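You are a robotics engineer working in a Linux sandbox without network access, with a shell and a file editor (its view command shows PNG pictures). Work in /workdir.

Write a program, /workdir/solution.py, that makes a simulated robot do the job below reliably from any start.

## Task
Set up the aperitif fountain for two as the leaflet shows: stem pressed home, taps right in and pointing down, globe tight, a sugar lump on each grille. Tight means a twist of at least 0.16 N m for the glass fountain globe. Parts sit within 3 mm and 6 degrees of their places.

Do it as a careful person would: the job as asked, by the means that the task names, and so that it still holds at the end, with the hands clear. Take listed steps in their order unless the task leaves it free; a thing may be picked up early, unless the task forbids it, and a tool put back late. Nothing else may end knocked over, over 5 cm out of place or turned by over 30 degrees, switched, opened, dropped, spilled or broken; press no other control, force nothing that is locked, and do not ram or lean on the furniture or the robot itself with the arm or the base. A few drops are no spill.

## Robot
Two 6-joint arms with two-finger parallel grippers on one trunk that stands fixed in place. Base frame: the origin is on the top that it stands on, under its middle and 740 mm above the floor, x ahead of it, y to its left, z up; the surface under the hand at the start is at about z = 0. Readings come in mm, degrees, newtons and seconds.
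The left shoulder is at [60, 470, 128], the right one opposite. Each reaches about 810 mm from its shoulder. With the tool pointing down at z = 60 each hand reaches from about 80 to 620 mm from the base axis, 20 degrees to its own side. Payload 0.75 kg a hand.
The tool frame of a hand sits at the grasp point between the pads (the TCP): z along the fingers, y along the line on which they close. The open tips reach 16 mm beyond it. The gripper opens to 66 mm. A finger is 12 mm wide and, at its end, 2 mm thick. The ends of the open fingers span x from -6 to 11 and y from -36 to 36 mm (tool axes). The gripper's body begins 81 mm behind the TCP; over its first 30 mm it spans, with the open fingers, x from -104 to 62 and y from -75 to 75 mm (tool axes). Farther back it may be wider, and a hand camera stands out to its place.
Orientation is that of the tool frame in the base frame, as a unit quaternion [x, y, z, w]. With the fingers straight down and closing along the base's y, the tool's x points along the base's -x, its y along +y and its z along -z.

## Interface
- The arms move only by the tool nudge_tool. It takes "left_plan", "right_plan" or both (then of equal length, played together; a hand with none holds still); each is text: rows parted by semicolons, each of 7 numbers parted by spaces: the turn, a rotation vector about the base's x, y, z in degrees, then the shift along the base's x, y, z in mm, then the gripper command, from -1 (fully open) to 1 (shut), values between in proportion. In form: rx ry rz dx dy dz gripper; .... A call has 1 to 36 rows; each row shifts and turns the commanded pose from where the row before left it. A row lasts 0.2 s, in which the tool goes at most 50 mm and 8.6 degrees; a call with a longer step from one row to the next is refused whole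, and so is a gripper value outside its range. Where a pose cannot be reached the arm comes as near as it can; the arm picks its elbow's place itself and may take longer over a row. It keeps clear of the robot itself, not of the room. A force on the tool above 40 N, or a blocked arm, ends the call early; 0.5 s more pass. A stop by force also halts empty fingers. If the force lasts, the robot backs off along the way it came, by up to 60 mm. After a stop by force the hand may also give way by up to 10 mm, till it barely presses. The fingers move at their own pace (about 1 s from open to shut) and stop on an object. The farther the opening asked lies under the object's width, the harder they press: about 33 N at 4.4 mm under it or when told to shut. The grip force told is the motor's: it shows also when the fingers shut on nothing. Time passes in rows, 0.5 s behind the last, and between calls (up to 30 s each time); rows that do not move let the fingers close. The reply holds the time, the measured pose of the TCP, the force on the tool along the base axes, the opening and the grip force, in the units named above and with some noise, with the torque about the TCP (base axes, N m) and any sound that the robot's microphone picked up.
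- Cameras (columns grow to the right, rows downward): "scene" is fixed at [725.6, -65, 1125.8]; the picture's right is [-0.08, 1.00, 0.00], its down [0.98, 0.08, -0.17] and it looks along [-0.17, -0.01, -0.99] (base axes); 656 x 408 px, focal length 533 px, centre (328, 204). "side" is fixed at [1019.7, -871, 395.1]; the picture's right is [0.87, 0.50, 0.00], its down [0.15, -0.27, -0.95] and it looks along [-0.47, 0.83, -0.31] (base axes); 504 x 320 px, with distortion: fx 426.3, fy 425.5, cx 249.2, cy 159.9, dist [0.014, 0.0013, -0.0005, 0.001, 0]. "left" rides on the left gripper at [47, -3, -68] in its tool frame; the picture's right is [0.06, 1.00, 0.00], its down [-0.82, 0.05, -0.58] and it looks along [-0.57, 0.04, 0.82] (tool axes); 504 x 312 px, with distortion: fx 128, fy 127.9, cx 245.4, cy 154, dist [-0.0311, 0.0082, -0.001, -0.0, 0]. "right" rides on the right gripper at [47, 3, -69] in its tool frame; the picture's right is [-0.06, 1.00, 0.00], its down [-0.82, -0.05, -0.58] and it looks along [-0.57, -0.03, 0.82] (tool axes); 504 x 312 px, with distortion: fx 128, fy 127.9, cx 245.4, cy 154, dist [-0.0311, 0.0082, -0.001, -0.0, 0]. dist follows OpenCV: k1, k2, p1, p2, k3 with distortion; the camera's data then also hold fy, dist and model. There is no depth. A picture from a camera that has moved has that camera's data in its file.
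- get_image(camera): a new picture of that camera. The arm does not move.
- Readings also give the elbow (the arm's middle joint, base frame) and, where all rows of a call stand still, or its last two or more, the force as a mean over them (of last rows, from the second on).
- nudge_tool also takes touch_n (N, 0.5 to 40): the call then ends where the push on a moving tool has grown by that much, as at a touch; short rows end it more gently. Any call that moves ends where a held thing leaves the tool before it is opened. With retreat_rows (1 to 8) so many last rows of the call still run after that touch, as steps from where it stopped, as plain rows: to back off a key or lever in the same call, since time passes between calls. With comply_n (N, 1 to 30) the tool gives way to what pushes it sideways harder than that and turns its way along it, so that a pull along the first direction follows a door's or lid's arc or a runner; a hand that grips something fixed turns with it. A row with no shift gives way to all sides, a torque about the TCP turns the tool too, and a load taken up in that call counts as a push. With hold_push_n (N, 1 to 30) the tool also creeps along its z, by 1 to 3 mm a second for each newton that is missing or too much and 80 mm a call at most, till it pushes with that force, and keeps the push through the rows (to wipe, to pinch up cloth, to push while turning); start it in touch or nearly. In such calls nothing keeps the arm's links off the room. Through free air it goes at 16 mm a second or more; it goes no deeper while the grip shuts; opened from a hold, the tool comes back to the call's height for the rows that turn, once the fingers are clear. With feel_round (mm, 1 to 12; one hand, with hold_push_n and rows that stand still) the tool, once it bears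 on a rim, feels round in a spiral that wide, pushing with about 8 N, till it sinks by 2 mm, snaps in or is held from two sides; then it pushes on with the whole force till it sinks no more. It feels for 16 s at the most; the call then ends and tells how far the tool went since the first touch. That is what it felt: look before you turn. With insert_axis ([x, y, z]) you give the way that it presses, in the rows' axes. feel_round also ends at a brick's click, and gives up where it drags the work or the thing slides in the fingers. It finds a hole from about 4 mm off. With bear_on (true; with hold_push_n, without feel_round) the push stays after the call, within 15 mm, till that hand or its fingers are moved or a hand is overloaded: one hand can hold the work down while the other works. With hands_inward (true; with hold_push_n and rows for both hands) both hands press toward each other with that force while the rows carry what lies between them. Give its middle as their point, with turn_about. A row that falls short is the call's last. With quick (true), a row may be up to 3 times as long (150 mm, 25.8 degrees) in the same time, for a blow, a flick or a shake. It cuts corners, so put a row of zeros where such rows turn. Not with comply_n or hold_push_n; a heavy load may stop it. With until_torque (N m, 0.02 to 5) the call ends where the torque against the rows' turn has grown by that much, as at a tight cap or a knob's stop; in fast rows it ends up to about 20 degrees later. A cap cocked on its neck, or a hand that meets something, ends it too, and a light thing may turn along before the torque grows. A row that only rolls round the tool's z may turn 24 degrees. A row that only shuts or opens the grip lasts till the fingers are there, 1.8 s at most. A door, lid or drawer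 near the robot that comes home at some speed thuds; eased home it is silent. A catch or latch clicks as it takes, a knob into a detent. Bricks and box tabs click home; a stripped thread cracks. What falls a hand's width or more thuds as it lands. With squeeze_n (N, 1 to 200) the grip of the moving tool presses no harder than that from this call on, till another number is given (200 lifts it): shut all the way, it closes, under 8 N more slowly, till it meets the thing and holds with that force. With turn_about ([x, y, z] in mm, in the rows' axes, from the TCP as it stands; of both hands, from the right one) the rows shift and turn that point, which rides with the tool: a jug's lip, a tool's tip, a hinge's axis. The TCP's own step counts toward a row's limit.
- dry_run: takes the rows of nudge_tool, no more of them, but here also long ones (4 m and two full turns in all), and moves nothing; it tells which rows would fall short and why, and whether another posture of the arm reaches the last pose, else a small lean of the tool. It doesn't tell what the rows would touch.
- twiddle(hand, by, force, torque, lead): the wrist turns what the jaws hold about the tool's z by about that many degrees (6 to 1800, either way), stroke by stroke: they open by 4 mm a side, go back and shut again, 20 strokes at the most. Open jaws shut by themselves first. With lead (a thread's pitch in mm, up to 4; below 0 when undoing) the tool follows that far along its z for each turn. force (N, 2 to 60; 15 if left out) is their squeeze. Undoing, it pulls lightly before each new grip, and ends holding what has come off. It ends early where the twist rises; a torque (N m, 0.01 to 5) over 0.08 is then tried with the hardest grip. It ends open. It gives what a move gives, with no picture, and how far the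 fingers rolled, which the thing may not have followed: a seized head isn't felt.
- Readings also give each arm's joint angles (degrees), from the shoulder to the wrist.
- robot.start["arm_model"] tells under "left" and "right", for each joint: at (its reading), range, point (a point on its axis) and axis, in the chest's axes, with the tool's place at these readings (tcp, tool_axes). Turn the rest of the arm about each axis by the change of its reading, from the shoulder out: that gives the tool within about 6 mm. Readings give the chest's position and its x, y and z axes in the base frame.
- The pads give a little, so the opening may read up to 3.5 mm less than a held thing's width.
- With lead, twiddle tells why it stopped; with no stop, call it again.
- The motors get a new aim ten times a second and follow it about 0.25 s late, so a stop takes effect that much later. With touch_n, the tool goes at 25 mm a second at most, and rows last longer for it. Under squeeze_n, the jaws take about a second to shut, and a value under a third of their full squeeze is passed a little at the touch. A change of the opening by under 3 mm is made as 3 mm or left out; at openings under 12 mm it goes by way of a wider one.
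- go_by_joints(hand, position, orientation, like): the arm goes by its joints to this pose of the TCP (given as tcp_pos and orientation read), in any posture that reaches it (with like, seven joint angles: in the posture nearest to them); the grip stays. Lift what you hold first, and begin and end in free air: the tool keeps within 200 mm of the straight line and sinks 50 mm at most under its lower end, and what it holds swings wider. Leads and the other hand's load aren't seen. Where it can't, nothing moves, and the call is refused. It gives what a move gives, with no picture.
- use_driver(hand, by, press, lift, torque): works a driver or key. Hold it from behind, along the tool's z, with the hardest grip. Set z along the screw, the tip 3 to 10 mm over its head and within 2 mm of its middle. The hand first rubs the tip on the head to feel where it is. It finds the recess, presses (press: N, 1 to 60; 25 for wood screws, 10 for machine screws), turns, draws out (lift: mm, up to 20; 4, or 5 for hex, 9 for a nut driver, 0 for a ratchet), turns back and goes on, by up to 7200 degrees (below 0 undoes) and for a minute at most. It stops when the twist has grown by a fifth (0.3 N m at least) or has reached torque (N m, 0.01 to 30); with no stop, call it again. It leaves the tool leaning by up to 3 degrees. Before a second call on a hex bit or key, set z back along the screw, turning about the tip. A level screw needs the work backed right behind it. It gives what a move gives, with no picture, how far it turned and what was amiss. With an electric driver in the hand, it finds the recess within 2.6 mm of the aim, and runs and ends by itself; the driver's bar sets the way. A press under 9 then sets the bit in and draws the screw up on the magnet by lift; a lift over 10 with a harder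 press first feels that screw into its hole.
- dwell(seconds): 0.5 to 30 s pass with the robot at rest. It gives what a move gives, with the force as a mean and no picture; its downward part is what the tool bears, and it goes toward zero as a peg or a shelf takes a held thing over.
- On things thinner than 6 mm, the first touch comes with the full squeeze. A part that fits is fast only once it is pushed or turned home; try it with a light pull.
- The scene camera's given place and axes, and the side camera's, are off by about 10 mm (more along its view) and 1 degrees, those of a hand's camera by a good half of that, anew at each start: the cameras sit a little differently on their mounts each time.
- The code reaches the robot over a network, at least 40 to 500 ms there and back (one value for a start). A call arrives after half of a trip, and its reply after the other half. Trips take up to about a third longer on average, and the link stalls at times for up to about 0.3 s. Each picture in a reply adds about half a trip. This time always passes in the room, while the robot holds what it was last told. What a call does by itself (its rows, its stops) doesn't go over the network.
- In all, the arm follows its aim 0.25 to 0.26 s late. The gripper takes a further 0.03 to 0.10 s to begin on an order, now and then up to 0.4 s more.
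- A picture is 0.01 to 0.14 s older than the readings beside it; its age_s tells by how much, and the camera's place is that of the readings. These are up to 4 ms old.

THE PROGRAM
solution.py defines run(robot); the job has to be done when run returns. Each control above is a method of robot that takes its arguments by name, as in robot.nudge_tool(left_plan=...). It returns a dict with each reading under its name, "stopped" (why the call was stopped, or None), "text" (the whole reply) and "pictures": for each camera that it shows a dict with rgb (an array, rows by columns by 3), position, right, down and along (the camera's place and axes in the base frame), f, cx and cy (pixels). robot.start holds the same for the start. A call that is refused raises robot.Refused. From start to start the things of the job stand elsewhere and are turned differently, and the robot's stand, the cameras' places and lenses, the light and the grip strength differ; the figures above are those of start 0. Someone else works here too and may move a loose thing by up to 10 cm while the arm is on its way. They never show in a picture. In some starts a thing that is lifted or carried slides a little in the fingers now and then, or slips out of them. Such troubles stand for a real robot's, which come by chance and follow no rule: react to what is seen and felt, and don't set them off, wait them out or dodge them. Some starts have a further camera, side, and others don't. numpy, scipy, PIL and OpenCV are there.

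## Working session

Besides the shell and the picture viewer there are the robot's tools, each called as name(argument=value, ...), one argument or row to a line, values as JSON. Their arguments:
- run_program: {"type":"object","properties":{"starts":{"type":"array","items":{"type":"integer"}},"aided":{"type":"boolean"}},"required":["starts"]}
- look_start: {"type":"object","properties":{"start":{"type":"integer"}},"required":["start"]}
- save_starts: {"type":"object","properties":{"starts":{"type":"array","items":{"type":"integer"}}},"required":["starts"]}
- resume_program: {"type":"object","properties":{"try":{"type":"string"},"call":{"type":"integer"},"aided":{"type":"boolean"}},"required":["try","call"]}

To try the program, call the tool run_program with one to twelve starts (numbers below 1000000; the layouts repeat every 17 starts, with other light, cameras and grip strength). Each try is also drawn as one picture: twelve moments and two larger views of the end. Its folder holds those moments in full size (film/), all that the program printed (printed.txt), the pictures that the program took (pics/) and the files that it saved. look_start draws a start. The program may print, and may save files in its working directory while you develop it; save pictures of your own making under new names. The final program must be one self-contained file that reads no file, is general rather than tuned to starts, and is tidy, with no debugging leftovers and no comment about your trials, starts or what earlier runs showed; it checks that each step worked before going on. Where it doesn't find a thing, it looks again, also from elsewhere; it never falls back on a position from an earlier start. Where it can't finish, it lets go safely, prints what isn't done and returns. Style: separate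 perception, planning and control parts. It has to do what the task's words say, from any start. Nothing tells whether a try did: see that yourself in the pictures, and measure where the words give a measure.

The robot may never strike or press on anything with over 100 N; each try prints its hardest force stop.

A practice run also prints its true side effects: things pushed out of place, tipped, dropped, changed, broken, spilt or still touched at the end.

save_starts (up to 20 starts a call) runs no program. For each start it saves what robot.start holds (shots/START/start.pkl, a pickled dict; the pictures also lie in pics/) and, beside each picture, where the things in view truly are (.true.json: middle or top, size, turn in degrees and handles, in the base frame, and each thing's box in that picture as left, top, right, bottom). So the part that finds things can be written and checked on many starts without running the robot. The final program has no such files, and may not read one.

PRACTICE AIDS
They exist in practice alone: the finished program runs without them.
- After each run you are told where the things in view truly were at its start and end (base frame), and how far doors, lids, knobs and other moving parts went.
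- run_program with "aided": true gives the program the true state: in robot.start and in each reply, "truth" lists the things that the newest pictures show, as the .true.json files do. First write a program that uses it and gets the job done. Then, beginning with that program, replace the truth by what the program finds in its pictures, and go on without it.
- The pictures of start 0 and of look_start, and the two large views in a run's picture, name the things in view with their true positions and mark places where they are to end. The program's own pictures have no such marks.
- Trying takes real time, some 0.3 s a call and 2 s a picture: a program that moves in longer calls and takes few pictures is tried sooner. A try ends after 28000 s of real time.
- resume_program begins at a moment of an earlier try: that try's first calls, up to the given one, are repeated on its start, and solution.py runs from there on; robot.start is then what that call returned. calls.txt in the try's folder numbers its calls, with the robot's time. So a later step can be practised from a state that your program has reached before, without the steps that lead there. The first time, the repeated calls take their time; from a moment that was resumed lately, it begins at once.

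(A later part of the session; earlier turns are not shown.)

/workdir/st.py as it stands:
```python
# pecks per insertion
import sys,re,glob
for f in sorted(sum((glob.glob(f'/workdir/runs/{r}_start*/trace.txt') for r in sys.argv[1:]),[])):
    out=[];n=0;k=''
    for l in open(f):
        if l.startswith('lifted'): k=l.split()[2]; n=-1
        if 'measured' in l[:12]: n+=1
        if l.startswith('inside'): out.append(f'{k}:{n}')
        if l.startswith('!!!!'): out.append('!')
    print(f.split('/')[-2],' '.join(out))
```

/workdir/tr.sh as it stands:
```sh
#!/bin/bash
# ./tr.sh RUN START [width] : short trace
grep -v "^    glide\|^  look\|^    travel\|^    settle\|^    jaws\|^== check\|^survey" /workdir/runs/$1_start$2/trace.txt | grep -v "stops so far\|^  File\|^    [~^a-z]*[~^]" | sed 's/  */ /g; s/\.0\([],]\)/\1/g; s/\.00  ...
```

run_program(
  starts=[108,109,110,111,112,113,114,115,116,117,118,104],
  aided=true,
)

```text
start 108: the program ran to its end; ended at 2651 s after 1163 calls; force stops 0; side effects: none; picture: runs/037_start108/film.png
truly, at the start (base frame, mm): marble fountain plinth middle [546.0, 56.0, 19.0], turned 6.0 degrees; aperitif glass middle [599.0, -79.0, 49.0], turned 176.0 degrees; sugar grille middle [603.0, -251.0, 16.0], turned 53.0 degrees; sugar lump middle [608.0, -339.0, 14.0], turned 14.0 degrees; brass fountain tap middle [492.0, -205.0, 18.0], turned -44.0 degrees; black tap key middle [505.0, -285.0, 23.0], turned -143.0 degrees; aperitif glass middle [603.0, 259.0, 46.0], turned 69.0 degrees; sugar grille middle [621.0, 448.0, 16.0], turned -24.0 degrees; sugar lump middle [604.0, 527.0, 14.0], turned 116.0 degrees; brass fountain tap middle [503.0, 395.0, 18.0], turned 45.0 degrees; black tap key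 middle [441.0, 488.0, 23.0], turned -16.0 degrees; fountain stem middle [377.0, 409.0, 19.0], turned -129.0 degrees; glass fountain globe middle [315.0, -177.0, 44.0], turned 114.0 degrees; aperitif fountain leaflet middle [186.0, -1.0, 133.0], turned 89.0 degrees; board with fountain globe middle [512.0, -205.0, 15.0], turned 90.0 degrees; board with fountain stem middle [510.0, 428.0, 15.0], turned 86.0 degrees
truly, at the end (base frame, mm): marble fountain plinth middle [447.0, 61.0, 19.0], turned 21.0 degrees; aperitif glass middle [382.0, 37.0, 61.0], turned -96.0 degrees; sugar grille middle [382.0, 36.0, 103.0], turned 13.0 degrees; sugar lump middle [382.0, 36.0, 110.0], turned 21.0 degrees; brass fountain tap middle [407.0, 47.0, 159.0], turned -160.0 degrees; black tap key middle [380.0, 37.0, 176.0], turned -160.0 degrees; aperitif glass middle [513.0, 85.0, 61.0], turned 46.0 degrees; sugar grille middle [513.0, 86.0, 103.0], turned -33.0 degrees; sugar lump middle [514.0, 87.0, 110.0], turned 21.0 degrees; brass fountain tap middle [487.0, 75.0, 159.0], turned 20.0 degrees; black tap key middle [514.0, 85.0, 176.0], turned -160.0 degrees; fountain stem middle [447.0, 61.0, 104.0], turned 20.0 degrees; glass fountain globe middle [448.0, 62.0, 228.0], turned 44.0 degrees; striped t-shirt middle [326.0, -476.0, 31.0], its own corners (two of the hem, then the upper outer ends) [[292.0, -448.0, 2.0], [350.0, -459.0, 1.0], [412.0, -444.0, 1.0], [278.0, -513.0, 1.0]], the middle of its top edge [390.0, -495.0, 19.0], 20% lying open; board with fountain stem middle [510.0, 428.0, 15.0], turned 86.0 degrees; board with fountain globe middle [512.0, -205.0, 15.0], turned 90.0 degrees
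Trouble: a stem is nowhere to be seen.
The fountain is set up.

start 109: the program ran to its end; ended at 2149 s after 1003 calls; force stops 0; side effects: none; picture: runs/037_start109/film.png
truly, at the start (base frame, mm): marble fountain plinth middle [489.0, 93.0, 19.0], turned 166.0 degrees; aperitif glass middle [632.0, -49.0, 45.0], turned 103.0 degrees; sugar grille middle [582.0, -254.0, 16.0], turned -72.0 degrees; sugar lump middle [569.0, -330.0, 14.0], turned 57.0 degrees; brass fountain tap middle [495.0, -188.0, 18.0], turned 58.0 degrees; black tap key middle [488.0, -64.0, 23.0], turned 143.0 degrees; aperitif glass middle [539.0, 284.0, 49.0], turned -87.0 degrees; sugar grille middle [644.0, 374.0, 14.0], turned 132.0 degrees; sugar lump middle [623.0, 510.0, 14.0], turned 14.0 degrees; brass fountain tap middle [514.0, 450.0, 18.0], turned -174.0 degrees; black tap key middle [520.0, 350.0, 23.0], turned -20.0 degrees; fountain stem middle [437.0, 326.0, 23.0], turned 75.0 degrees; glass fountain globe middle [280.0, -157.0, 47.0], turned -109.0 degrees; aperitif fountain leaflet middle [192.0, 162.0, 133.0], turned 80.0 degrees; board with fountain globe middle [506.0, -204.0, 15.0], turned 86.0 degrees; board with fountain stem middle [504.0, 410.0, 15.0], turned 86.0 degrees
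truly, at the end (base frame, mm): marble fountain plinth middle [414.0, 97.0, 19.0], turned 109.0 degrees; aperitif glass middle [437.0, 31.0, 61.0], turned 155.0 degrees; sugar grille middle [437.0, 31.0, 103.0], turned -70.0 degrees; sugar lump middle [439.0, 32.0, 110.0], turned 110.0 degrees; brass fountain tap middle [427.0, 57.0, 159.0], turned -71.0 degrees; black tap key middle [437.0, 30.0, 176.0], turned 112.0 degrees; aperitif glass middle [392.0, 162.0, 61.0], turned 139.0 degrees; sugar grille middle [391.0, 162.0, 103.0], turned 67.0 degrees; sugar lump middle [391.0, 164.0, 110.0], turned -71.0 degrees; brass fountain tap middle [401.0, 137.0, 159.0], turned 107.0 degrees; black tap key middle [393.0, 164.0, 176.0], turned 107.0 degrees; fountain stem middle [414.0, 97.0, 104.0], turned 108.0 degrees; glass fountain globe middle [413.0, 95.0, 228.0], turned -108.0 degrees; striped t-shirt middle [326.0, -476.0, 31.0], its own corners (two of the hem, then the upper outer ends) [[292.0, -448.0, 2.0], [350.0, -459.0, 1.0], [412.0, -444.0, 1.0], [278.0, -513.0, 1.0]], the middle of its top edge [391.0, -495.0, 19.0], 20% lying open; board with fountain stem middle [504.0, 410.0, 15.0], turned 86.0 degrees; aperitif fountain leaflet middle [192.0, 162.0, 133.0], turned 80.0 degrees
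The fountain is set up.

start 110: the program ran to its end; ended at 2108 s after 1024 calls; force stops 0; side effects: none; picture: runs/037_start110/film.png
truly, at the start (base frame, mm): marble fountain plinth middle [538.0, 86.0, 19.0], turned 1.0 degrees; aperitif glass middle [635.0, -301.0, 49.0], turned 1.0 degrees; sugar grille middle [609.0, -212.0, 16.0], turned 86.0 degrees; sugar lump middle [562.0, -372.0, 9.0], turned -12.0 degrees; brass fountain tap middle [540.0, -199.0, 28.0], turned -94.0 degrees; black tap key middle [517.0, -274.0, 23.0], turned 72.0 degrees; aperitif glass middle [588.0, 304.0, 49.0], turned -179.0 degrees; sugar grille middle [633.0, 487.0, 15.0], turned 77.0 degrees; sugar lump middle [596.0, 563.0, 13.0], turned 142.0 degrees; brass fountain tap middle [501.0, 408.0, 18.0], turned 134.0 degrees; black tap key middle [569.0, 440.0, 23.0], turned 144.0 degrees; fountain stem middle [377.0, 389.0, 19.0], turned 112.0 degrees; glass fountain globe middle [415.0, -146.0, 60.0], turned -145.0 degrees; aperitif fountain leaflet middle [183.0, 102.0, 133.0], turned 86.0 degrees; board with fountain globe middle [514.0, -206.0, 15.0], turned 86.0 degrees; board with fountain stem middle [512.0, 390.0, 15.0], turned 104.0 degrees
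truly, at the end (base frame, mm): marble fountain plinth middle [437.0, 71.0, 19.0], turned 15.0 degrees; aperitif glass middle [370.0, 54.0, 61.0], turned -28.0 degrees; sugar grille middle [370.0, 54.0, 103.0], turned 151.0 degrees; sugar lump middle [369.0, 55.0, 110.0], turned -163.0 degrees; brass fountain tap middle [396.0, 61.0, 159.0], turned -166.0 degrees; black tap key middle [368.0, 54.0, 176.0], turned -166.0 degrees; aperitif glass middle [505.0, 89.0, 61.0], turned -178.0 degrees; sugar grille middle [504.0, 89.0, 103.0], turned -63.0 degrees; sugar lump middle [505.0, 90.0, 110.0], turned 15.0 degrees; brass fountain tap middle [477.0, 83.0, 159.0], turned 17.0 degrees; black tap key middle [505.0, 92.0, 176.0], turned 19.0 degrees; fountain stem middle [437.0, 71.0, 104.0], turned 15.0 degrees; glass fountain globe middle [436.0, 70.0, 228.0], turned -124.0 degrees; striped t-shirt middle [326.0, -476.0, 31.0], its own corners (two of the hem, then the upper outer ends) [[292.0, -448.0, 2.0], [350.0, -459.0, 1.0], [412.0, -444.0, 1.0], [278.0, -513.0, 1.0]], the middle of its top edge [390.0, -495.0, 19.0], 20% lying open; board with fountain stem middle [512.0, 390.0, 15.0], turned 104.0 degrees; board with fountain globe middle [514.0, -206.0, 15.0], turned 86.0 degrees
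The fountain is set up.

start 111: the program ran to its end; ended at 1643 s after 823 calls; force stops 0; side effects: none; picture: runs/037_start111/film.png
truly, at the start (base frame, mm): marble fountain plinth middle [479.0, -17.0, 19.0], turned -10.0 degrees; aperitif glass middle [496.0, -152.0, 49.0], turned 179.0 degrees; sugar grille middle [613.0, -261.0, 16.0], turned 171.0 degrees; sugar lump middle [629.0, -384.0, 14.0], turned 114.0 degrees; brass fountain tap middle [458.0, -356.0, 18.0], turned 50.0 degrees; black tap key middle [596.0, -462.0, 15.0], turned -41.0 degrees; aperitif glass middle [669.0, 196.0, 46.0], turned -110.0 degrees; sugar grille middle [610.0, 338.0, 16.0], turned -100.0 degrees; sugar lump middle [630.0, 415.0, 14.0], turned -138.0 degrees; brass fountain tap middle [530.0, 245.0, 18.0], turned -90.0 degrees; black tap key middle [491.0, 402.0, 23.0], turned -39.0 degrees; fountain stem middle [413.0, 217.0, 20.0], turned 124.0 degrees; glass fountain globe middle [343.0, -304.0, 52.0], turned 147.0 degrees; aperitif fountain leaflet middle [175.0, 90.0, 133.0], turned 88.0 degrees; board with fountain globe middle [506.0, -291.0, 15.0], turned 90.0 degrees; board with fountain stem middle [533.0, 321.0, 15.0], turned 82.0 degrees
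truly, at the end (base frame, mm): marble fountain plinth middle [428.0, -26.0, 19.0], turned -18.0 degrees; aperitif glass middle [493.0, -48.0, 61.0], turned -80.0 degrees; sugar grille middle [492.0, -48.0, 103.0], turned -159.0 degrees; sugar lump middle [494.0, -49.0, 110.0], turned 162.0 degrees; brass fountain tap middle [468.0, -39.0, 159.0], turned -18.0 degrees; black tap key middle [657.0, -348.0, 8.0], turned -95.0 degrees; aperitif glass middle [361.0, -4.0, 61.0], turned -173.0 degrees; sugar grille middle [361.0, -4.0, 103.0], turned -73.0 degrees; sugar lump middle [361.0, -4.0, 110.0], turned 162.0 degrees; brass fountain tap middle [387.0, -13.0, 159.0], turned 163.0 degrees; black tap key middle [360.0, -5.0, 176.0], turned -20.0 degrees; fountain stem middle [428.0, -26.0, 104.0], turned -18.0 degrees; glass fountain globe middle [343.0, -304.0, 52.0], turned 147.0 degrees; board with fountain globe middle [501.0, -291.0, 15.0], turned 89.0 degrees; striped t-shirt middle [327.0, -577.0, 30.0], its own corners (two of the hem, then the upper outer ends) [[292.0, -548.0, 2.0], [350.0, -559.0, 1.0], [413.0, -546.0, 2.0], [278.0, -613.0, 1.0]], the middle of its top edge [390.0, -597.0, 16.0], 20% lying open; board with fountain stem middle [533.0, 321.0, 15.0], turned 82.0 degrees
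Trouble: a thing slipped out of the fingers.
Trouble: the plinth is not where it should be.
Trouble: a thing slipped out of the fingers.
Trouble: the fingers did not get hold of the key as planned.
Trouble: no hand can take the key to its place.
Trouble: no hand can take the key to its place.
Trouble: no hand can take the key to its place.

start 112: the program ran to its end; ended at 2356 s after 1086 calls; force stops 0; side effects: none; picture: runs/037_start112/film.png
truly, at the start (base frame, mm): marble fountain plinth middle [546.0, -11.0, 19.0], turned -28.0 degrees; aperitif glass middle [636.0, -446.0, 49.0], turned 91.0 degrees; sugar grille middle [614.0, -316.0, 16.0], turned 90.0 degrees; sugar lump middle [601.0, -391.0, 14.0], turned -72.0 degrees; brass fountain tap middle [549.0, -196.0, 17.0], turned -69.0 degrees; black tap key middle [502.0, -430.0, 23.0], turned 7.0 degrees; aperitif glass middle [516.0, 440.0, 49.0], turned -124.0 degrees; sugar grille middle [652.0, 242.0, 15.0], turned -163.0 degrees; sugar lump middle [623.0, 393.0, 14.0], turned 50.0 degrees; brass fountain tap middle [498.0, 270.0, 18.0], turned -104.0 degrees; black tap key middle [619.0, 146.0, 15.0], turned 133.0 degrees; fountain stem middle [408.0, 212.0, 20.0], turned 74.0 degrees; glass fountain globe middle [390.0, -220.0, 60.0], turned 170.0 degrees; aperitif fountain leaflet middle [187.0, -86.0, 133.0], turned 94.0 degrees; board with fountain globe middle [519.0, -316.0, 15.0], turned 90.0 degrees
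truly, at the end (base frame, mm): marble fountain plinth middle [489.0, -33.0, 19.0], turned -74.0 degrees; aperitif glass middle [508.0, -100.0, 61.0], turned 122.0 degrees; sugar grille middle [509.0, -100.0, 103.0], turned 166.0 degrees; sugar lump middle [510.0, -99.0, 110.0], turned 107.0 degrees; brass fountain tap middle [500.0, -73.0, 159.0], turned -75.0 degrees; black tap key middle [508.0, -101.0, 176.0], turned 103.0 degrees; aperitif glass middle [469.0, 35.0, 61.0], turned 180.0 degrees; sugar grille middle [469.0, 34.0, 103.0], turned -157.0 degrees; sugar lump middle [468.0, 35.0, 110.0], turned -73.0 degrees; brass fountain tap middle [477.0, 7.0, 159.0], turned 106.0 degrees; black tap key middle [470.0, 35.0, 176.0], turned 105.0 degrees; fountain stem middle [489.0, -33.0, 104.0], turned 106.0 degrees; glass fountain globe middle [488.0, -32.0, 228.0], turned 128.0 degrees; striped t-shirt middle [326.0, -576.0, 31.0], its own corners (two of the hem, then the upper outer ends) [[292.0, -548.0, 2.0], [350.0, -559.0, 1.0], [412.0, -544.0, 1.0], [278.0, -613.0, 1.0]], the middle of its top edge [390.0, -595.0, 19.0], 20% lying open; board with fountain stem middle [512.0, 305.0, 15.0], turned 90.0 degrees; board with fountain globe middle [520.0, -316.0, 15.0], turned 90.0 degrees
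The fountain is set up.

start 113: the program ran to its end; ended at 1467 s after 709 calls; force stops 0; side effects: fountain sugar is still touched; picture: runs/037_start113/film.png
truly, at the start (base frame, mm): marble fountain plinth middle [502.0, 6.0, 19.0], turned -158.0 degrees; aperitif glass middle [538.0, -162.0, 49.0], turned 147.0 degrees; sugar grille middle [641.0, -291.0, 16.0], turned 124.0 degrees; sugar lump middle [592.0, -372.0, 14.0], turned -178.0 degrees; brass fountain tap middle [551.0, -292.0, 28.0], turned -86.0 degrees; black tap key middle [543.0, -425.0, 23.0], turned -151.0 degrees; aperitif glass middle [704.0, 233.0, 23.0], turned 91.0 degrees; sugar grille middle [596.0, 380.0, 16.0], turned 147.0 degrees; sugar lump middle [534.0, 464.0, 14.0], turned -65.0 degrees; brass fountain tap middle [506.0, 268.0, 18.0], turned -114.0 degrees; black tap key middle [517.0, 351.0, 23.0], turned 160.0 degrees; fountain stem middle [392.0, 234.0, 20.0], turned 116.0 degrees; glass fountain globe middle [284.0, -273.0, 44.0], turned -59.0 degrees; aperitif fountain leaflet middle [180.0, 97.0, 133.0], turned 93.0 degrees; board with fountain stem middle [485.0, 351.0, 15.0], turned 93.0 degrees; board with fountain globe middle [527.0, -302.0, 15.0], turned 94.0 degrees
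truly, at the end (base frame, mm): marble fountain plinth middle [489.0, 24.0, 19.0], turned -115.0 degrees; aperitif glass middle [460.0, -39.0, 61.0], turned 162.0 degrees; sugar grille middle [460.0, -40.0, 103.0], turned 167.0 degrees; sugar lump middle [460.0, -40.0, 127.0], turned -115.0 degrees; brass fountain tap middle [472.0, -14.0, 159.0], turned -114.0 degrees; black tap key middle [461.0, -40.0, 176.0], turned -114.0 degrees; aperitif glass middle [519.0, 87.0, 61.0], turned 8.0 degrees; sugar grille middle [518.0, 88.0, 103.0], turned 128.0 degrees; sugar lump middle [518.0, 88.0, 110.0], turned -115.0 degrees; brass fountain tap middle [508.0, 62.0, 159.0], turned 64.0 degrees; black tap key middle [520.0, 88.0, 176.0], turned -114.0 degrees; fountain stem middle [489.0, 24.0, 104.0], turned 65.0 degrees; glass fountain globe middle [284.0, -273.0, 44.0], turned -59.0 degrees; board with fountain globe middle [526.0, -302.0, 15.0], turned 94.0 degrees; aperitif fountain leaflet middle [180.0, 97.0, 133.0], turned 93.0 degrees; board with fountain stem middle [485.0, 351.0, 15.0], turned 93.0 degrees
Trouble: the sugar lump has turned in the fingers.
Trouble: the sugar lump has turned in the fingers.
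Trouble: the sugar lump has turned in the fingers.

start 114: the program ran to its end; ended at 1349 s after 637 calls; force stops 0; side effects: none; picture: runs/037_start114/film.png
truly, at the start (base frame, mm): marble fountain plinth middle [499.0, -32.0, 19.0], turned -175.0 degrees; aperitif glass middle [627.0, -194.0, 49.0], turned -14.0 degrees; sugar grille middle [623.0, -322.0, 16.0], turned 89.0 degrees; sugar lump middle [639.0, -411.0, 14.0], turned -80.0 degrees; brass fountain tap middle [517.0, -240.0, 18.0], turned -11.0 degrees; black tap key middle [458.0, -419.0, 23.0], turned 175.0 degrees; aperitif glass middle [465.0, 358.0, 49.0], turned -2.0 degrees; sugar grille middle [655.0, 286.0, 16.0], turned 174.0 degrees; sugar lump middle [626.0, 366.0, 14.0], turned 86.0 degrees; brass fountain tap middle [530.0, 172.0, 17.0], turned 63.0 degrees; black tap key middle [604.0, 455.0, 15.0], turned -119.0 degrees; fountain stem middle [409.0, 262.0, 20.0], turned 140.0 degrees; glass fountain globe middle [356.0, -319.0, 52.0], turned -6.0 degrees; aperitif fountain leaflet middle [177.0, 62.0, 133.0], turned 85.0 degrees; board with fountain globe middle [528.0, -321.0, 15.0], turned 89.0 degrees
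truly, at the end (base frame, mm): marble fountain plinth middle [481.0, -29.0, 19.0], turned 108.0 degrees; aperitif glass middle [503.0, -95.0, 61.0], turned 15.0 degrees; sugar grille middle [503.0, -95.0, 103.0], turned 92.0 degrees; sugar lump middle [502.0, -94.0, 110.0], turned 107.0 degrees; brass fountain tap middle [493.0, -69.0, 159.0], turned -73.0 degrees; black tap key middle [458.0, -419.0, 23.0], turned 175.0 degrees; aperitif glass middle [460.0, 37.0, 61.0], turned -131.0 degrees; sugar grille middle [460.0, 38.0, 103.0], turned 118.0 degrees; sugar lump middle [460.0, 39.0, 110.0], turned 107.0 degrees; brass fountain tap middle [312.0, 353.0, 9.0], turned -72.0 degrees; black tap key middle [604.0, 455.0, 15.0], turned -119.0 degrees; fountain stem middle [481.0, -29.0, 104.0], turned 108.0 degrees; glass fountain globe middle [356.0, -319.0, 52.0], turned -6.0 degrees; board with fountain stem middle [526.0, 288.0, 15.0], turned 86.0 degrees; striped t-shirt middle [326.0, -576.0, 31.0], its own corners (two of the hem, then the upper outer ends) [[292.0, -548.0, 2.0], [350.0, -559.0, 1.0], [412.0, -544.0, 1.0], [278.0, -613.0, 1.0]], the middle of its top edge [390.0, -595.0, 19.0], 20% lying open; aperitif fountain leaflet middle [177.0, 62.0, 133.0], turned 85.0 degrees
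Trouble: the tap is not where it was.
Trouble: the fingers did not get hold of the tap as planned.
Trouble: the fingers did not get hold of the tap as planned.
Trouble: the fingers did not get hold of the tap as planned.

start 115: the program ran to its end; ended at 2377 s after 1170 calls; force stops 0; side effects: none; picture: runs/037_start115/film.png
truly, at the start (base frame, mm): marble fountain plinth middle [510.0, -16.0, 19.0], turned -20.0 degrees; aperitif glass middle [609.0, -187.0, 49.0], turned 37.0 degrees; sugar grille middle [580.0, -386.0, 16.0], turned 88.0 degrees; sugar lump middle [579.0, -456.0, 13.0], turned -102.0 degrees; brass fountain tap middle [515.0, -300.0, 28.0], turned -88.0 degrees; black tap key middle [512.0, -180.0, 23.0], turned 101.0 degrees; aperitif glass middle [514.0, 201.0, 49.0], turned 10.0 degrees; sugar grille middle [645.0, 339.0, 13.0], turned -164.0 degrees; sugar lump middle [585.0, 464.0, 12.0], turned -32.0 degrees; brass fountain tap middle [567.0, 397.0, 18.0], turned -160.0 degrees; black tap key middle [478.0, 388.0, 23.0], turned -63.0 degrees; fountain stem middle [401.0, 262.0, 20.0], turned 125.0 degrees; glass fountain globe middle [410.0, -265.0, 60.0], turned 64.0 degrees; aperitif fountain leaflet middle [184.0, 106.0, 133.0], turned 91.0 degrees; board with fountain stem middle [506.0, 295.0, 15.0], turned 101.0 degrees; board with fountain globe middle [490.0, -309.0, 15.0], turned 92.0 degrees
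truly, at the end (base frame, mm): marble fountain plinth middle [450.0, -20.0, 19.0], turned -51.0 degrees; aperitif glass middle [495.0, -74.0, 61.0], turned 51.0 degrees; sugar grille middle [494.0, -74.0, 103.0], turned 90.0 degrees; sugar lump middle [495.0, -74.0, 110.0], turned -52.0 degrees; brass fountain tap middle [476.0, -53.0, 159.0], turned -52.0 degrees; black tap key middle [494.0, -75.0, 176.0], turned 129.0 degrees; aperitif glass middle [406.0, 34.0, 61.0], turned -119.0 degrees; sugar grille middle [406.0, 35.0, 103.0], turned 160.0 degrees; sugar lump middle [405.0, 36.0, 110.0], turned -50.0 degrees; brass fountain tap middle [422.0, 13.0, 159.0], turned 131.0 degrees; black tap key middle [404.0, 35.0, 176.0], turned -50.0 degrees; fountain stem middle [450.0, -20.0, 104.0], turned -51.0 degrees; glass fountain globe middle [448.0, -20.0, 228.0], turned -179.0 degrees; striped t-shirt middle [326.0, -576.0, 31.0], its own corners (two of the hem, then the upper outer ends) [[292.0, -548.0, 2.0], [350.0, -559.0, 1.0], [412.0, -544.0, 1.0], [278.0, -613.0, 1.0]], the middle of its top edge [391.0, -595.0, 19.0], 20% lying open; board with fountain globe middle [490.0, -309.0, 15.0], turned 92.0 degrees; board with fountain stem middle [506.0, 295.0, 15.0], turned 101.0 degrees
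The fountain is set up.

start 116: the program ran to its end; ended at 1262 s after 522 calls; force stops 0; side effects: fountain key is still touched; picture: runs/037_start116/film.png
truly, at the start (base frame, mm): marble fountain plinth middle [545.0, 4.0, 19.0], turned -135.0 degrees; aperitif glass middle [555.0, -186.0, 49.0], turned 76.0 degrees; sugar grille middle [658.0, -357.0, 14.0], turned 88.0 degrees; sugar lump middle [574.0, -441.0, 14.0], turned -130.0 degrees; brass fountain tap middle [538.0, -322.0, 24.0], turned 99.0 degrees; black tap key middle [633.0, -437.0, 23.0], turned -8.0 degrees; aperitif glass middle [549.0, 213.0, 49.0], turned 33.0 degrees; sugar grille middle [609.0, 299.0, 16.0], turned -66.0 degrees; sugar lump middle [617.0, 447.0, 14.0], turned 96.0 degrees; brass fountain tap middle [509.0, 306.0, 18.0], turned 167.0 degrees; black tap key middle [524.0, 385.0, 23.0], turned -52.0 degrees; fountain stem middle [391.0, 283.0, 23.0], turned -134.0 degrees; glass fountain globe middle [414.0, -226.0, 60.0], turned -42.0 degrees; aperitif fountain leaflet middle [184.0, 92.0, 133.0], turned 90.0 degrees; board with fountain globe middle [519.0, -304.0, 15.0], turned 84.0 degrees; board with fountain stem middle [486.0, 329.0, 15.0], turned 87.0 degrees
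truly, at the end (base frame, mm): marble fountain plinth middle [506.0, 22.0, 19.0], turned -105.0 degrees; aperitif glass middle [488.0, -45.0, 61.0], turned 18.0 degrees; sugar grille middle [487.0, -45.0, 103.0], turned 112.0 degrees; sugar lump middle [488.0, -46.0, 110.0], turned -106.0 degrees; brass fountain tap middle [493.0, -18.0, 159.0], turned -108.0 degrees; black tap key middle [516.0, -222.0, 43.0], turned -157.0 degrees; aperitif glass middle [525.0, 89.0, 61.0], turned -74.0 degrees; sugar grille middle [525.0, 89.0, 103.0], turned -62.0 degrees; sugar lump middle [525.0, 90.0, 110.0], turned 74.0 degrees; brass fountain tap middle [519.0, 62.0, 159.0], turned 71.0 degrees; black tap key middle [524.0, 385.0, 23.0], turned -52.0 degrees; fountain stem middle [506.0, 22.0, 104.0], turned 73.0 degrees; glass fountain globe middle [414.0, -226.0, 60.0], turned -42.0 degrees; board with fountain globe middle [519.0, -304.0, 15.0], turned 84.0 degrees; board with fountain stem middle [486.0, 329.0, 15.0], turned 87.0 degrees; striped t-shirt middle [326.0, -576.0, 31.0], its own corners (two of the hem, then the upper outer ends) [[292.0, -548.0, 2.0], [350.0, -559.0, 1.0], [412.0, -544.0, 1.0], [278.0, -613.0, 1.0]], the middle of its top edge [391.0, -595.0, 19.0], 20% lying open
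Trouble: the key has turned in the fingers.
Trouble: the key has turned in the fingers.
Trouble: there is no room for the key.
Trouble: there is no room for the key.
Trouble: there is no room for the key.

start 117: the program ran to its end; ended at 1902 s after 909 calls; force stops 0; side effects: none; picture: runs/037_start117/film.png
truly, at the start (base frame, mm): marble fountain plinth middle [472.0, -13.0, 19.0], turned 94.0 degrees; aperitif glass middle [603.0, -165.0, 49.0], turned -145.0 degrees; sugar grille middle [640.0, -300.0, 16.0], turned -87.0 degrees; sugar lump middle [588.0, -363.0, 14.0], turned -151.0 degrees; brass fountain tap middle [491.0, -190.0, 18.0], turned -137.0 degrees; black tap key middle [613.0, -408.0, 23.0], turned -122.0 degrees; aperitif glass middle [505.0, 313.0, 49.0], turned 174.0 degrees; sugar grille middle [604.0, 344.0, 16.0], turned 9.0 degrees; sugar lump middle [602.0, 459.0, 14.0], turned -114.0 degrees; brass fountain tap middle [459.0, 384.0, 18.0], turned -25.0 degrees; black tap key middle [651.0, 398.0, 23.0], turned -1.0 degrees; fountain stem middle [422.0, 212.0, 20.0], turned 45.0 degrees; glass fountain globe middle [447.0, -303.0, 60.0], turned 90.0 degrees; striped t-shirt middle [326.0, -576.0, 31.0], its own corners (two of the hem, then the upper outer ends) [[292.0, -548.0, 2.0], [350.0, -559.0, 1.0], [412.0, -544.0, 1.0], [278.0, -613.0, 1.0]], the middle of its top edge [391.0, -595.0, 19.0], 20% lying open; aperitif fountain leaflet middle [189.0, -91.0, 133.0], turned 84.0 degrees; board with fountain stem middle [531.0, 327.0, 15.0], turned 90.0 degrees
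truly, at the end (base frame, mm): marble fountain plinth middle [473.0, -13.0, 19.0], turned 94.0 degrees; aperitif glass middle [478.0, -82.0, 61.0], turned -48.0 degrees; sugar grille middle [478.0, -82.0, 103.0], turned 41.0 degrees; sugar lump middle [478.0, -81.0, 110.0], turned -85.0 degrees; brass fountain tap middle [476.0, -55.0, 159.0], turned -85.0 degrees; black tap key middle [479.0, -84.0, 176.0], turned -87.0 degrees; aperitif glass middle [469.0, 56.0, 61.0], turned 47.0 degrees; sugar grille middle [469.0, 57.0, 103.0], turned -73.0 degrees; sugar lump middle [468.0, 56.0, 110.0], turned 94.0 degrees; brass fountain tap middle [471.0, 29.0, 159.0], turned 92.0 degrees; black tap key middle [471.0, 57.0, 176.0], turned -86.0 degrees; fountain stem middle [473.0, -13.0, 104.0], turned 93.0 degrees; glass fountain globe middle [472.0, -15.0, 228.0], turned -112.0 degrees; striped t-shirt middle [326.0, -576.0, 31.0], its own corners (two of the hem, then the upper outer ends) [[292.0, -548.0, 2.0], [350.0, -559.0, 1.0], [412.0, -544.0, 1.0], [278.0, -613.0, 1.0]], the middle of its top edge [391.0, -595.0, 19.0], 20% lying open; board with fountain globe middle [512.0, -305.0, 15.0], turned 90.0 degrees; board with fountain stem middle [531.0, 327.0, 15.0], turned 90.0 degrees
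The fountain is set up.

start 118: the program ran to its end; ended at 2292 s after 1037 calls; force stops 0; side effects: fountain globe is still touched; picture: runs/037_start118/film.png
truly, at the start (base frame, mm): marble fountain plinth middle [534.0, -16.0, 19.0], turned -170.0 degrees; aperitif glass middle [640.0, -202.0, 49.0], turned -115.0 degrees; sugar grille middle [606.0, -333.0, 16.0], turned 98.0 degrees; sugar lump middle [640.0, -447.0, 12.0], turned -10.0 degrees; brass fountain tap middle [548.0, -245.0, 18.0], turned -21.0 degrees; black tap key middle [568.0, -484.0, 8.0], turned -158.0 degrees; aperitif glass middle [607.0, 469.0, 45.0], turned -115.0 degrees; sugar grille middle [655.0, 271.0, 16.0], turned 4.0 degrees; sugar lump middle [657.0, 377.0, 14.0], turned -64.0 degrees; brass fountain tap middle [523.0, 307.0, 18.0], turned 146.0 degrees; black tap key middle [470.0, 429.0, 23.0], turned -130.0 degrees; fountain stem middle [469.0, 161.0, 19.0], turned -117.0 degrees; glass fountain globe middle [437.0, -238.0, 60.0], turned 102.0 degrees; striped t-shirt middle [326.0, -576.0, 31.0], its own corners (two of the hem, then the upper outer ends) [[292.0, -548.0, 2.0], [350.0, -559.0, 1.0], [412.0, -544.0, 1.0], [278.0, -613.0, 1.0]], the middle of its top edge [391.0, -595.0, 19.0], 20% lying open; aperitif fountain leaflet middle [176.0, 93.0, 133.0], turned 92.0 degrees; board with fountain stem middle [528.0, 301.0, 15.0], turned 91.0 degrees
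truly, at the end (base frame, mm): marble fountain plinth middle [490.0, -11.0, 19.0], turned 106.0 degrees; aperitif glass middle [509.0, -77.0, 61.0], turned -43.0 degrees; sugar grille middle [509.0, -77.0, 103.0], turned 101.0 degrees; sugar lump middle [508.0, -78.0, 110.0], turned 106.0 degrees; brass fountain tap middle [502.0, -51.0, 159.0], turned -73.0 degrees; black tap key middle [510.0, -78.0, 176.0], turned -76.0 degrees; aperitif glass middle [471.0, 57.0, 61.0], turned -143.0 degrees; sugar grille middle [470.0, 57.0, 103.0], turned -51.0 degrees; sugar lump middle [470.0, 57.0, 110.0], turned -75.0 degrees; brass fountain tap middle [478.0, 30.0, 159.0], turned 106.0 degrees; black tap key middle [470.0, 58.0, 176.0], turned -74.0 degrees; fountain stem middle [490.0, -11.0, 104.0], turned 106.0 degrees; glass fountain globe middle [491.0, -11.0, 229.0], turned -8.0 degrees; board with fountain stem middle [528.0, 301.0, 15.0], turned 91.0 degrees; aperitif fountain leaflet middle [176.0, 93.0, 133.0], turned 92.0 degrees; board with fountain globe middle [505.0, -308.0, 15.0], turned 87.0 degrees
Trouble: the right hand cannot reach that far.
Trouble: the right hand cannot reach that far.
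Trouble: the right hand cannot reach that far.

start 104: the program ran to its end; ended at 1856 s after 908 calls; force stops 0; side effects: none; picture: runs/037_start104/film.png
truly, at the start (base frame, mm): marble fountain plinth middle [533.0, -24.0, 19.0], turned -144.0 degrees; aperitif glass middle [542.0, -211.0, 49.0], turned 144.0 degrees; sugar grille middle [641.0, -307.0, 16.0], turned -99.0 degrees; sugar lump middle [580.0, -426.0, 14.0], turned 151.0 degrees; brass fountain tap middle [558.0, -352.0, 18.0], turned 135.0 degrees; black tap key middle [493.0, -433.0, 23.0], turned -171.0 degrees; aperitif glass middle [604.0, 467.0, 46.0], turned -137.0 degrees; sugar grille middle [605.0, 276.0, 16.0], turned 3.0 degrees; sugar lump middle [607.0, 390.0, 14.0], turned 90.0 degrees; brass fountain tap middle [462.0, 368.0, 18.0], turned -58.0 degrees; black tap key middle [660.0, 359.0, 15.0], turned 16.0 degrees; fountain stem middle [361.0, 328.0, 19.0], turned -93.0 degrees; glass fountain globe middle [412.0, -268.0, 60.0], turned 82.0 degrees; striped t-shirt middle [326.0, -576.0, 31.0], its own corners (two of the hem, then the upper outer ends) [[292.0, -548.0, 2.0], [350.0, -559.0, 1.0], [412.0, -544.0, 1.0], [278.0, -613.0, 1.0]], the middle of its top edge [391.0, -595.0, 19.0], 20% lying open; aperitif fountain leaflet middle [167.0, -105.0, 133.0], turned 88.0 degrees; board with fountain stem middle [512.0, 305.0, 15.0], turned 90.0 degrees
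truly, at the end (base frame, mm): marble fountain plinth middle [489.0, -4.0, 19.0], turned -98.0 degrees; aperitif glass middle [478.0, -73.0, 61.0], turned 156.0 degrees; sugar grille middle [479.0, -73.0, 103.0], turned -64.0 degrees; sugar lump middle [479.0, -73.0, 110.0], turned -98.0 degrees; brass fountain tap middle [484.0, -46.0, 159.0], turned -97.0 degrees; black tap key middle [480.0, -74.0, 176.0], turned 82.0 degrees; aperitif glass middle [499.0, 64.0, 61.0], turned -162.0 degrees; sugar grille middle [499.0, 64.0, 103.0], turned -16.0 degrees; sugar lump middle [500.0, 65.0, 110.0], turned 81.0 degrees; brass fountain tap middle [495.0, 37.0, 159.0], turned 82.0 degrees; black tap key middle [499.0, 65.0, 176.0], turned 80.0 degrees; fountain stem middle [489.0, -4.0, 104.0], turned 82.0 degrees; glass fountain globe middle [488.0, -5.0, 228.0], turned -147.0 degrees; striped t-shirt middle [326.0, -576.0, 31.0], its own corners (two of the hem, then the upper outer ends) [[292.0, -548.0, 2.0], [350.0, -559.0, 1.0], [412.0, -544.0, 1.0], [278.0, -613.0, 1.0]], the middle of its top edge [391.0, -595.0, 19.0], 20% lying open; board with fountain stem middle [512.0, 305.0, 15.0], turned 90.0 degrees; board with fountain globe middle [537.0, -311.0, 15.0], turned 90.0 degrees
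The fountain is set up.
```

```bash
cd /workdir; python3 st.py 037; ./tr.sh 037 111 190 | awk '/CONFIRM.*tap/{c++} c>=2' | grep -v "^ *slow" | head -70
```

```text
037_start104 stem:1 glass:1 glass:1 grille:2 grille:3 lump:3 lump:2 tap:3 tap:2 key:2 key:2 globe:2 !
037_start108 ! stem:1 glass:1 glass:1 grille:2 grille:2 lump:3 lump:4 tap:8 tap:2 key:4 key:7 globe:2 !
037_start109 stem:1 glass:1 glass:1 grille:2 grille:2 lump:3 lump:2 tap:2 tap:2 key:2 key:2 globe:2 !
037_start110 stem:1 glass:1 glass:1 grille:2 grille:3 lump:3 lump:4 tap:8 tap:2 key:2 key:2 globe:2 !
037_start111 ! stem:4 glass:1 glass:1 grille:4 grille:4 lump:4 lump:3 tap:5 ! tap:2 ! key:2 ! ! ! !
037_start112 stem:1 glass:1 glass:1 grille:5 grille:3 lump:3 lump:2 tap:4 tap:5 key:2 key:2 globe:2 !
037_start113 stem:1 glass:1 glass:1 grille:2 grille:3 lump:3 lump:3 tap:7 tap:2 key:2 key:2 ! ! !
037_start114 stem:1 glass:1 glass:1 grille:2 grille:3 lump:5 lump:2 tap:8 ! ! ! !
037_start115 stem:1 glass:1 glass:3 grille:4 grille:2 lump:4 lump:3 tap:2 tap:2 key:2 key:2 globe:2 !
037_start116 stem:1 glass:1 glass:1 grille:3 grille:4 lump:3 lump:2 tap:2 tap:2 ! ! ! ! !
037_start117 stem:1 glass:2 glass:1 grille:2 grille:2 lump:3 lump:3 tap:2 tap:4 key:2 key:2 globe:2 !
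037_start118 ! stem:1 glass:1 glass:1 grille:3 grille:2 lump:5 lump:3 tap:3 tap:6 key:2 key:2 globe:2 ! !
CONFIRM 694 tap True [ 0.4 -0.7 0.4 -0.4 1.1 1.3] [468, -39, 159] -18 2 plinth [428, -26, 19] -18.00
 fit 699 key True 0.51 [596, -462, 15] -41 0 est [ 597.06 -457.32 14.4 ] 137.73 2.26
 fit 704 key True 0.50 [491, 402, 23] -39 0 est [489.48 408.35 20.28] 139.57 1.86
choose key right cost 0.34 width 27 tilt 49.42 xup 0.76
lifted 718 key [-0.3 1.1 -1. 0.1 1. -0.8] 0.53 [596, -462, 57] -41 1 est [ 596.41 -457.87 57.06] -42.10 4.77
 # 719 ['heard: thud', 'stopped in row 10 (right hand): the held thing left the tool; the commanded pose is now the measured one']
!!!! Trouble: a thing slipped out of the fingers.
 fit 728 key False None [657, -348, 8] -95 96 est [ 637.32 -276.41 16.5 ] 0 90.00
 fit 734 key True 0.34 [657, -348, 8] -95 96 est [ 657.51 -341.29 10.09] -92.50 87.47
choose key left cost 0.35 width 27 tilt 50.41 xup 0.77
lifted 747 key [-0.2 -0.5 1.6 -0.1 1. -0.7] 0.52 [493, 400, 69] -38 1 est [491.28 407.21 67.28] 141.91 1.59
 measured 754 [362, -5, 198] -18 4 est [360.53 1.6 198.02] 162.40 2.17
 measured 757 [359, -5, 196] -19 4 est [357.56 1.65 195.66] 162.22 2.43
 pressed 766 left -4.95 push 1.50 
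 pressed 776 left 2.33 push 12 
home 776 [-0.57 0.77 -2.67 0.43 0.22 0.17] False
 measured 779 [360, -5, 175] -19 3 est [358.4 0.28 174.38] 161.96 3.34
inside 779 [-0.61 0.75 0.46 1.19 0.84 -0.86]
CONFIRM 788 key True [-0.2 0.1 0.6 0.4 0.2 -2.5] [360, -5, 176] -20 2 plinth [428, -26, 19] -18.00
choose key right cost 5.73 width 27 tilt 79.49 xup 0.98
!!!! Trouble: the fingers did not get hold of the key as planned.
 fit 807 key True 0.50 [657, -348, 8] -95 96 est [ 657.99 -342.93 8.46] -91.30 96.16
choose key None cost inf width None
!!!! Trouble: no hand can take the key to its place.
 fit 815 key True 0.49 [657, -348, 8] -95 96 est [ 657.77 -343.25 8.42] -88.29 94.37
choose key None cost inf width None
!!!! Trouble: no hand can take the key to its place.
 fit 823 key True 0.43 [657, -348, 8] -95 96 est [ 657.77 -343.16 8.33] -87.01 91.65
choose key None cost inf width None
!!!! Trouble: no hand can take the key to its place.
Traceback (most recent call last):
<run_path>.Trouble: no hand can take the key to its place

During handling of the above exception, another exception occurred:

Traceback (most recent call last):
RuntimeError: dev stop
```

```bash
cd /workdir && sed -i 's/| grep -v "stops so far/| sed "\/^Traceback\/,\\$d" | grep -v "stops so far/' tr.sh && ./tr.sh 037 113 190 | awk '/CONFIRM.*key/{c++} c>=2' | grep -v "^ *slow" | cut -c1-330 | head -40; grep REVIEW runs/037_start113/trace.txt | sed 's/  */ /g'; echo =====; ./tr.sh 037 114 190 | awk '/CONFIRM.*lump/{c++} c>=2' | grep -v "^ *slow\|measured\|pressed" | head -50
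```

```text
CONFIRM 632 key True [ 0.2 -0.3 0.5 -0. -0.4 -1. ] [459, -40, 176] -116 2 plinth [489, 24, 19] -115.00
CONFIRM 647 key True [ 0.1 -0.4 0.5 -0.2 -0.8 -1. ] [459, -40, 176] -116 2 plinth [489, 24, 19] -115.00
CONFIRM 656 key True [ 0. 0.2 0.3 0.7 -0.5 2.2] [520, 87, 176] -114 2 plinth [489, 24, 19] -115.00
CONFIRM 662 lump False [ 2.3 0.1 -0.1 0.6 0.2 0.4] [459, -41, 110] -114 0 plinth [489, 24, 19] -115.00
REVIEW 662 stem[ 0.4 -0.2 0.2 -0.2 0.1 -0.2] glass[-0.7 1.4 1.1 0.6 0.9 -0.8] glass[ 1.1 -0. 0.4 -0.3 -0.5 1.3] grille[ 0.8 1. 0.4 0.2 0.8 -4.7] grille[ 0.4 0. 0.1 -0.6 -1.2 -0.1] lump[ 2.3 
lifted 672 lump [-1.2 0.2 1.3 0.1 -0.1 0.7] 0.58 [456, -40, 120] -114 0 est [455.95 -33.22 120.44] -114.24 0.23
 REFIT 674 lump [ 4.5 0. -8.7 -0. -30.8 0. ]
!!!! Trouble: the sugar lump has turned in the fingers.
 REFIT 678 lump [-5.5 0.4 13.6 0.4 46.4 -0.7]
!!!! Trouble: the sugar lump has turned in the fingers.
 pressed 690 left 5.80 push 1.50 
put down 693 [463, -384, 42] -1 16 est [ 468.91 -377.9 13.19] 0.11 0.24
 fit 699 lump True 0.78 [464, -385, 14] -1 0 est [ 469.27 -378.98 14.58] -0.87 1.86
choose lump right cost 2.49 width 18 tilt 29.88 xup 0.50
lifted 707 lump [ 0.2 0. -1.1 0. -1.4 -0.3] 0.69 [464, -385, 57] -1 1 est [ 469.07 -378.29 58.6 ] -0.09 3.07
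 REFIT 709 lump [ -6.4 0. -11.9 0. -25.4 -0. ]
!!!! Trouble: the sugar lump has turned in the fingers.
REVIEW 662 stem[ 0.4 -0.2 0.2 -0.2 0.1 -0.2] glass[-0.7 1.4 1.1 0.6 0.9 -0.8] glass[ 1.1 -0. 0.4 -0.3 -0.5 1.3] grille[ 0.8 1. 0.4 0.2 0.8 -4.7] grille[ 0.4 0. 0.1 -0.6 -1.2 -0.1] lump[ 2.3 0.1 -0.1 0.6 0.2 0.4] lump[-0.1 -0.1 0.3 0.8 0.3 0.5] tap[0.5 0.1 0.6 0.2 2.2 0. ] tap[ 0.5 -0.6 0.1 -0.2 1.5 -0.5] key[ 0.2 0.1 0.3 0.7 -0.8 2.1] key[ 0.1 -0.4 0.9 0.3 -0.7 -0.7]
=====
CONFIRM 388 lump True [ 1. -0.5 -0.3 0.2 1. 0.1] [501, -91, 110] 111 0 plinth [476, -27, 19] 111.00
 fit 393 tap True 0.70 [517, -240, 18] -11 15 est [ 530.14 -242.16 17.94] -10.92 14.59
 fit 398 tap True 0.50 [530, 172, 17] 63 90 est [542.44 169.87 17.53] 62.48 89.67
choose tap right cost 0.57 width 20 tilt 29.98 xup -0.50
lifted 408 tap [ 0.6 -1.3 -0.3 4.9 -1.4 -0.6] 0.54 [517, -238, 61] -12 15 est [ 530.17 -240.7 61.98] -11.33 14.21
 REFIT 414 tap [-2. -3.2 1.6 4. 0.7 6.9]
home 474 [ 0.03 -1.23 -0.59 -0.33 -0.12 0.06] False
 REFIT 482 tap [-1.4 -2. 1.8 2.9 0.5 3.9]
home 512 [ 0.48 0.34 0.55 0.07 -0.37 -0.08] False
inside 515 [ 0.38 0.34 0.06 0.2 -0.29 -1.45]
CONFIRM 520 tap True [ 0.7 0.5 -0.2 0.4 1.6 -1.6] [493, -69, 159] -73 2 plinth [481, -29, 19] 108.00
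choose tap left cost 7.06 width 11.30 tilt 57.16 xup -0.08
!!!! Trouble: the tap is not where it was.
 fit 531 tap False None [573, 209, 17] 63 90 est [542.42 169.45 17.67] 63.02 89.37
 fit 536 tap False None [573, 209, 17] 63 90 est [579.66 134.41 23.15] -14.59 160.86
 fit 542 tap True 0.46 [573, 209, 17] 63 90 est [586.56 207.09 17.92] 62.25 90.16
choose tap left cost 32.13 width 11.30 tilt 0 xup -0.00
lifted 552 tap [ 0. -1.2 0.6 -1.1 0.3 1.6] 0.52 [573, 210, 61] 62 90 est [586.08 207.21 60.94] 62.18 88.55
put down 563 [309, 354, 34] 144 91 est [323.95 350.38 9.77] 143.96 89.63
 fit 567 tap True 0.48 [311, 352, 9] 144 90 est [323.45 350.29 11.06] 143.95 89.70
choose tap left cost 31.05 width 11.30 tilt 0 xup -0.00
lifted 575 tap [ 0.5 -1. 0.5 -1.3 -0.4 -0.8] 0.58 [309, 352, 54] 144 90 est [322.51 350.73 53.89] 143.35 89.56
put down 586 [310, 352, 33] -71 90 est [325.39 351.13 10.01] -71.97 89.38
 fit 590 tap True 0.45 [312, 353, 9] -72 90 est [325.66 350.99 11.04] -73.63 89.44
choose tap left cost 5.12 width 11.30 tilt 57.16 xup -0.08
!!!! Trouble: the fingers did not get hold of the tap as planned.
 fit 609 tap True 0.54 [312, 353, 9] -72 90 est [325.58 350.78 10.38] -73.59 89.04
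choose tap left cost 5.72 width 11.30 tilt 57.16 xup -0.08
!!!! Trouble: the fingers did not get hold of the tap as planned.
 fit 627 tap True 0.52 [312, 353, 9] -72 90 est [325.65 350.8 10.15] -73.39 89.04
choose tap left cost 6.01 width 11.30 tilt 57.16 xup -0.08
!!!! Trouble: the fingers did not get hold of the tap as planned.
```

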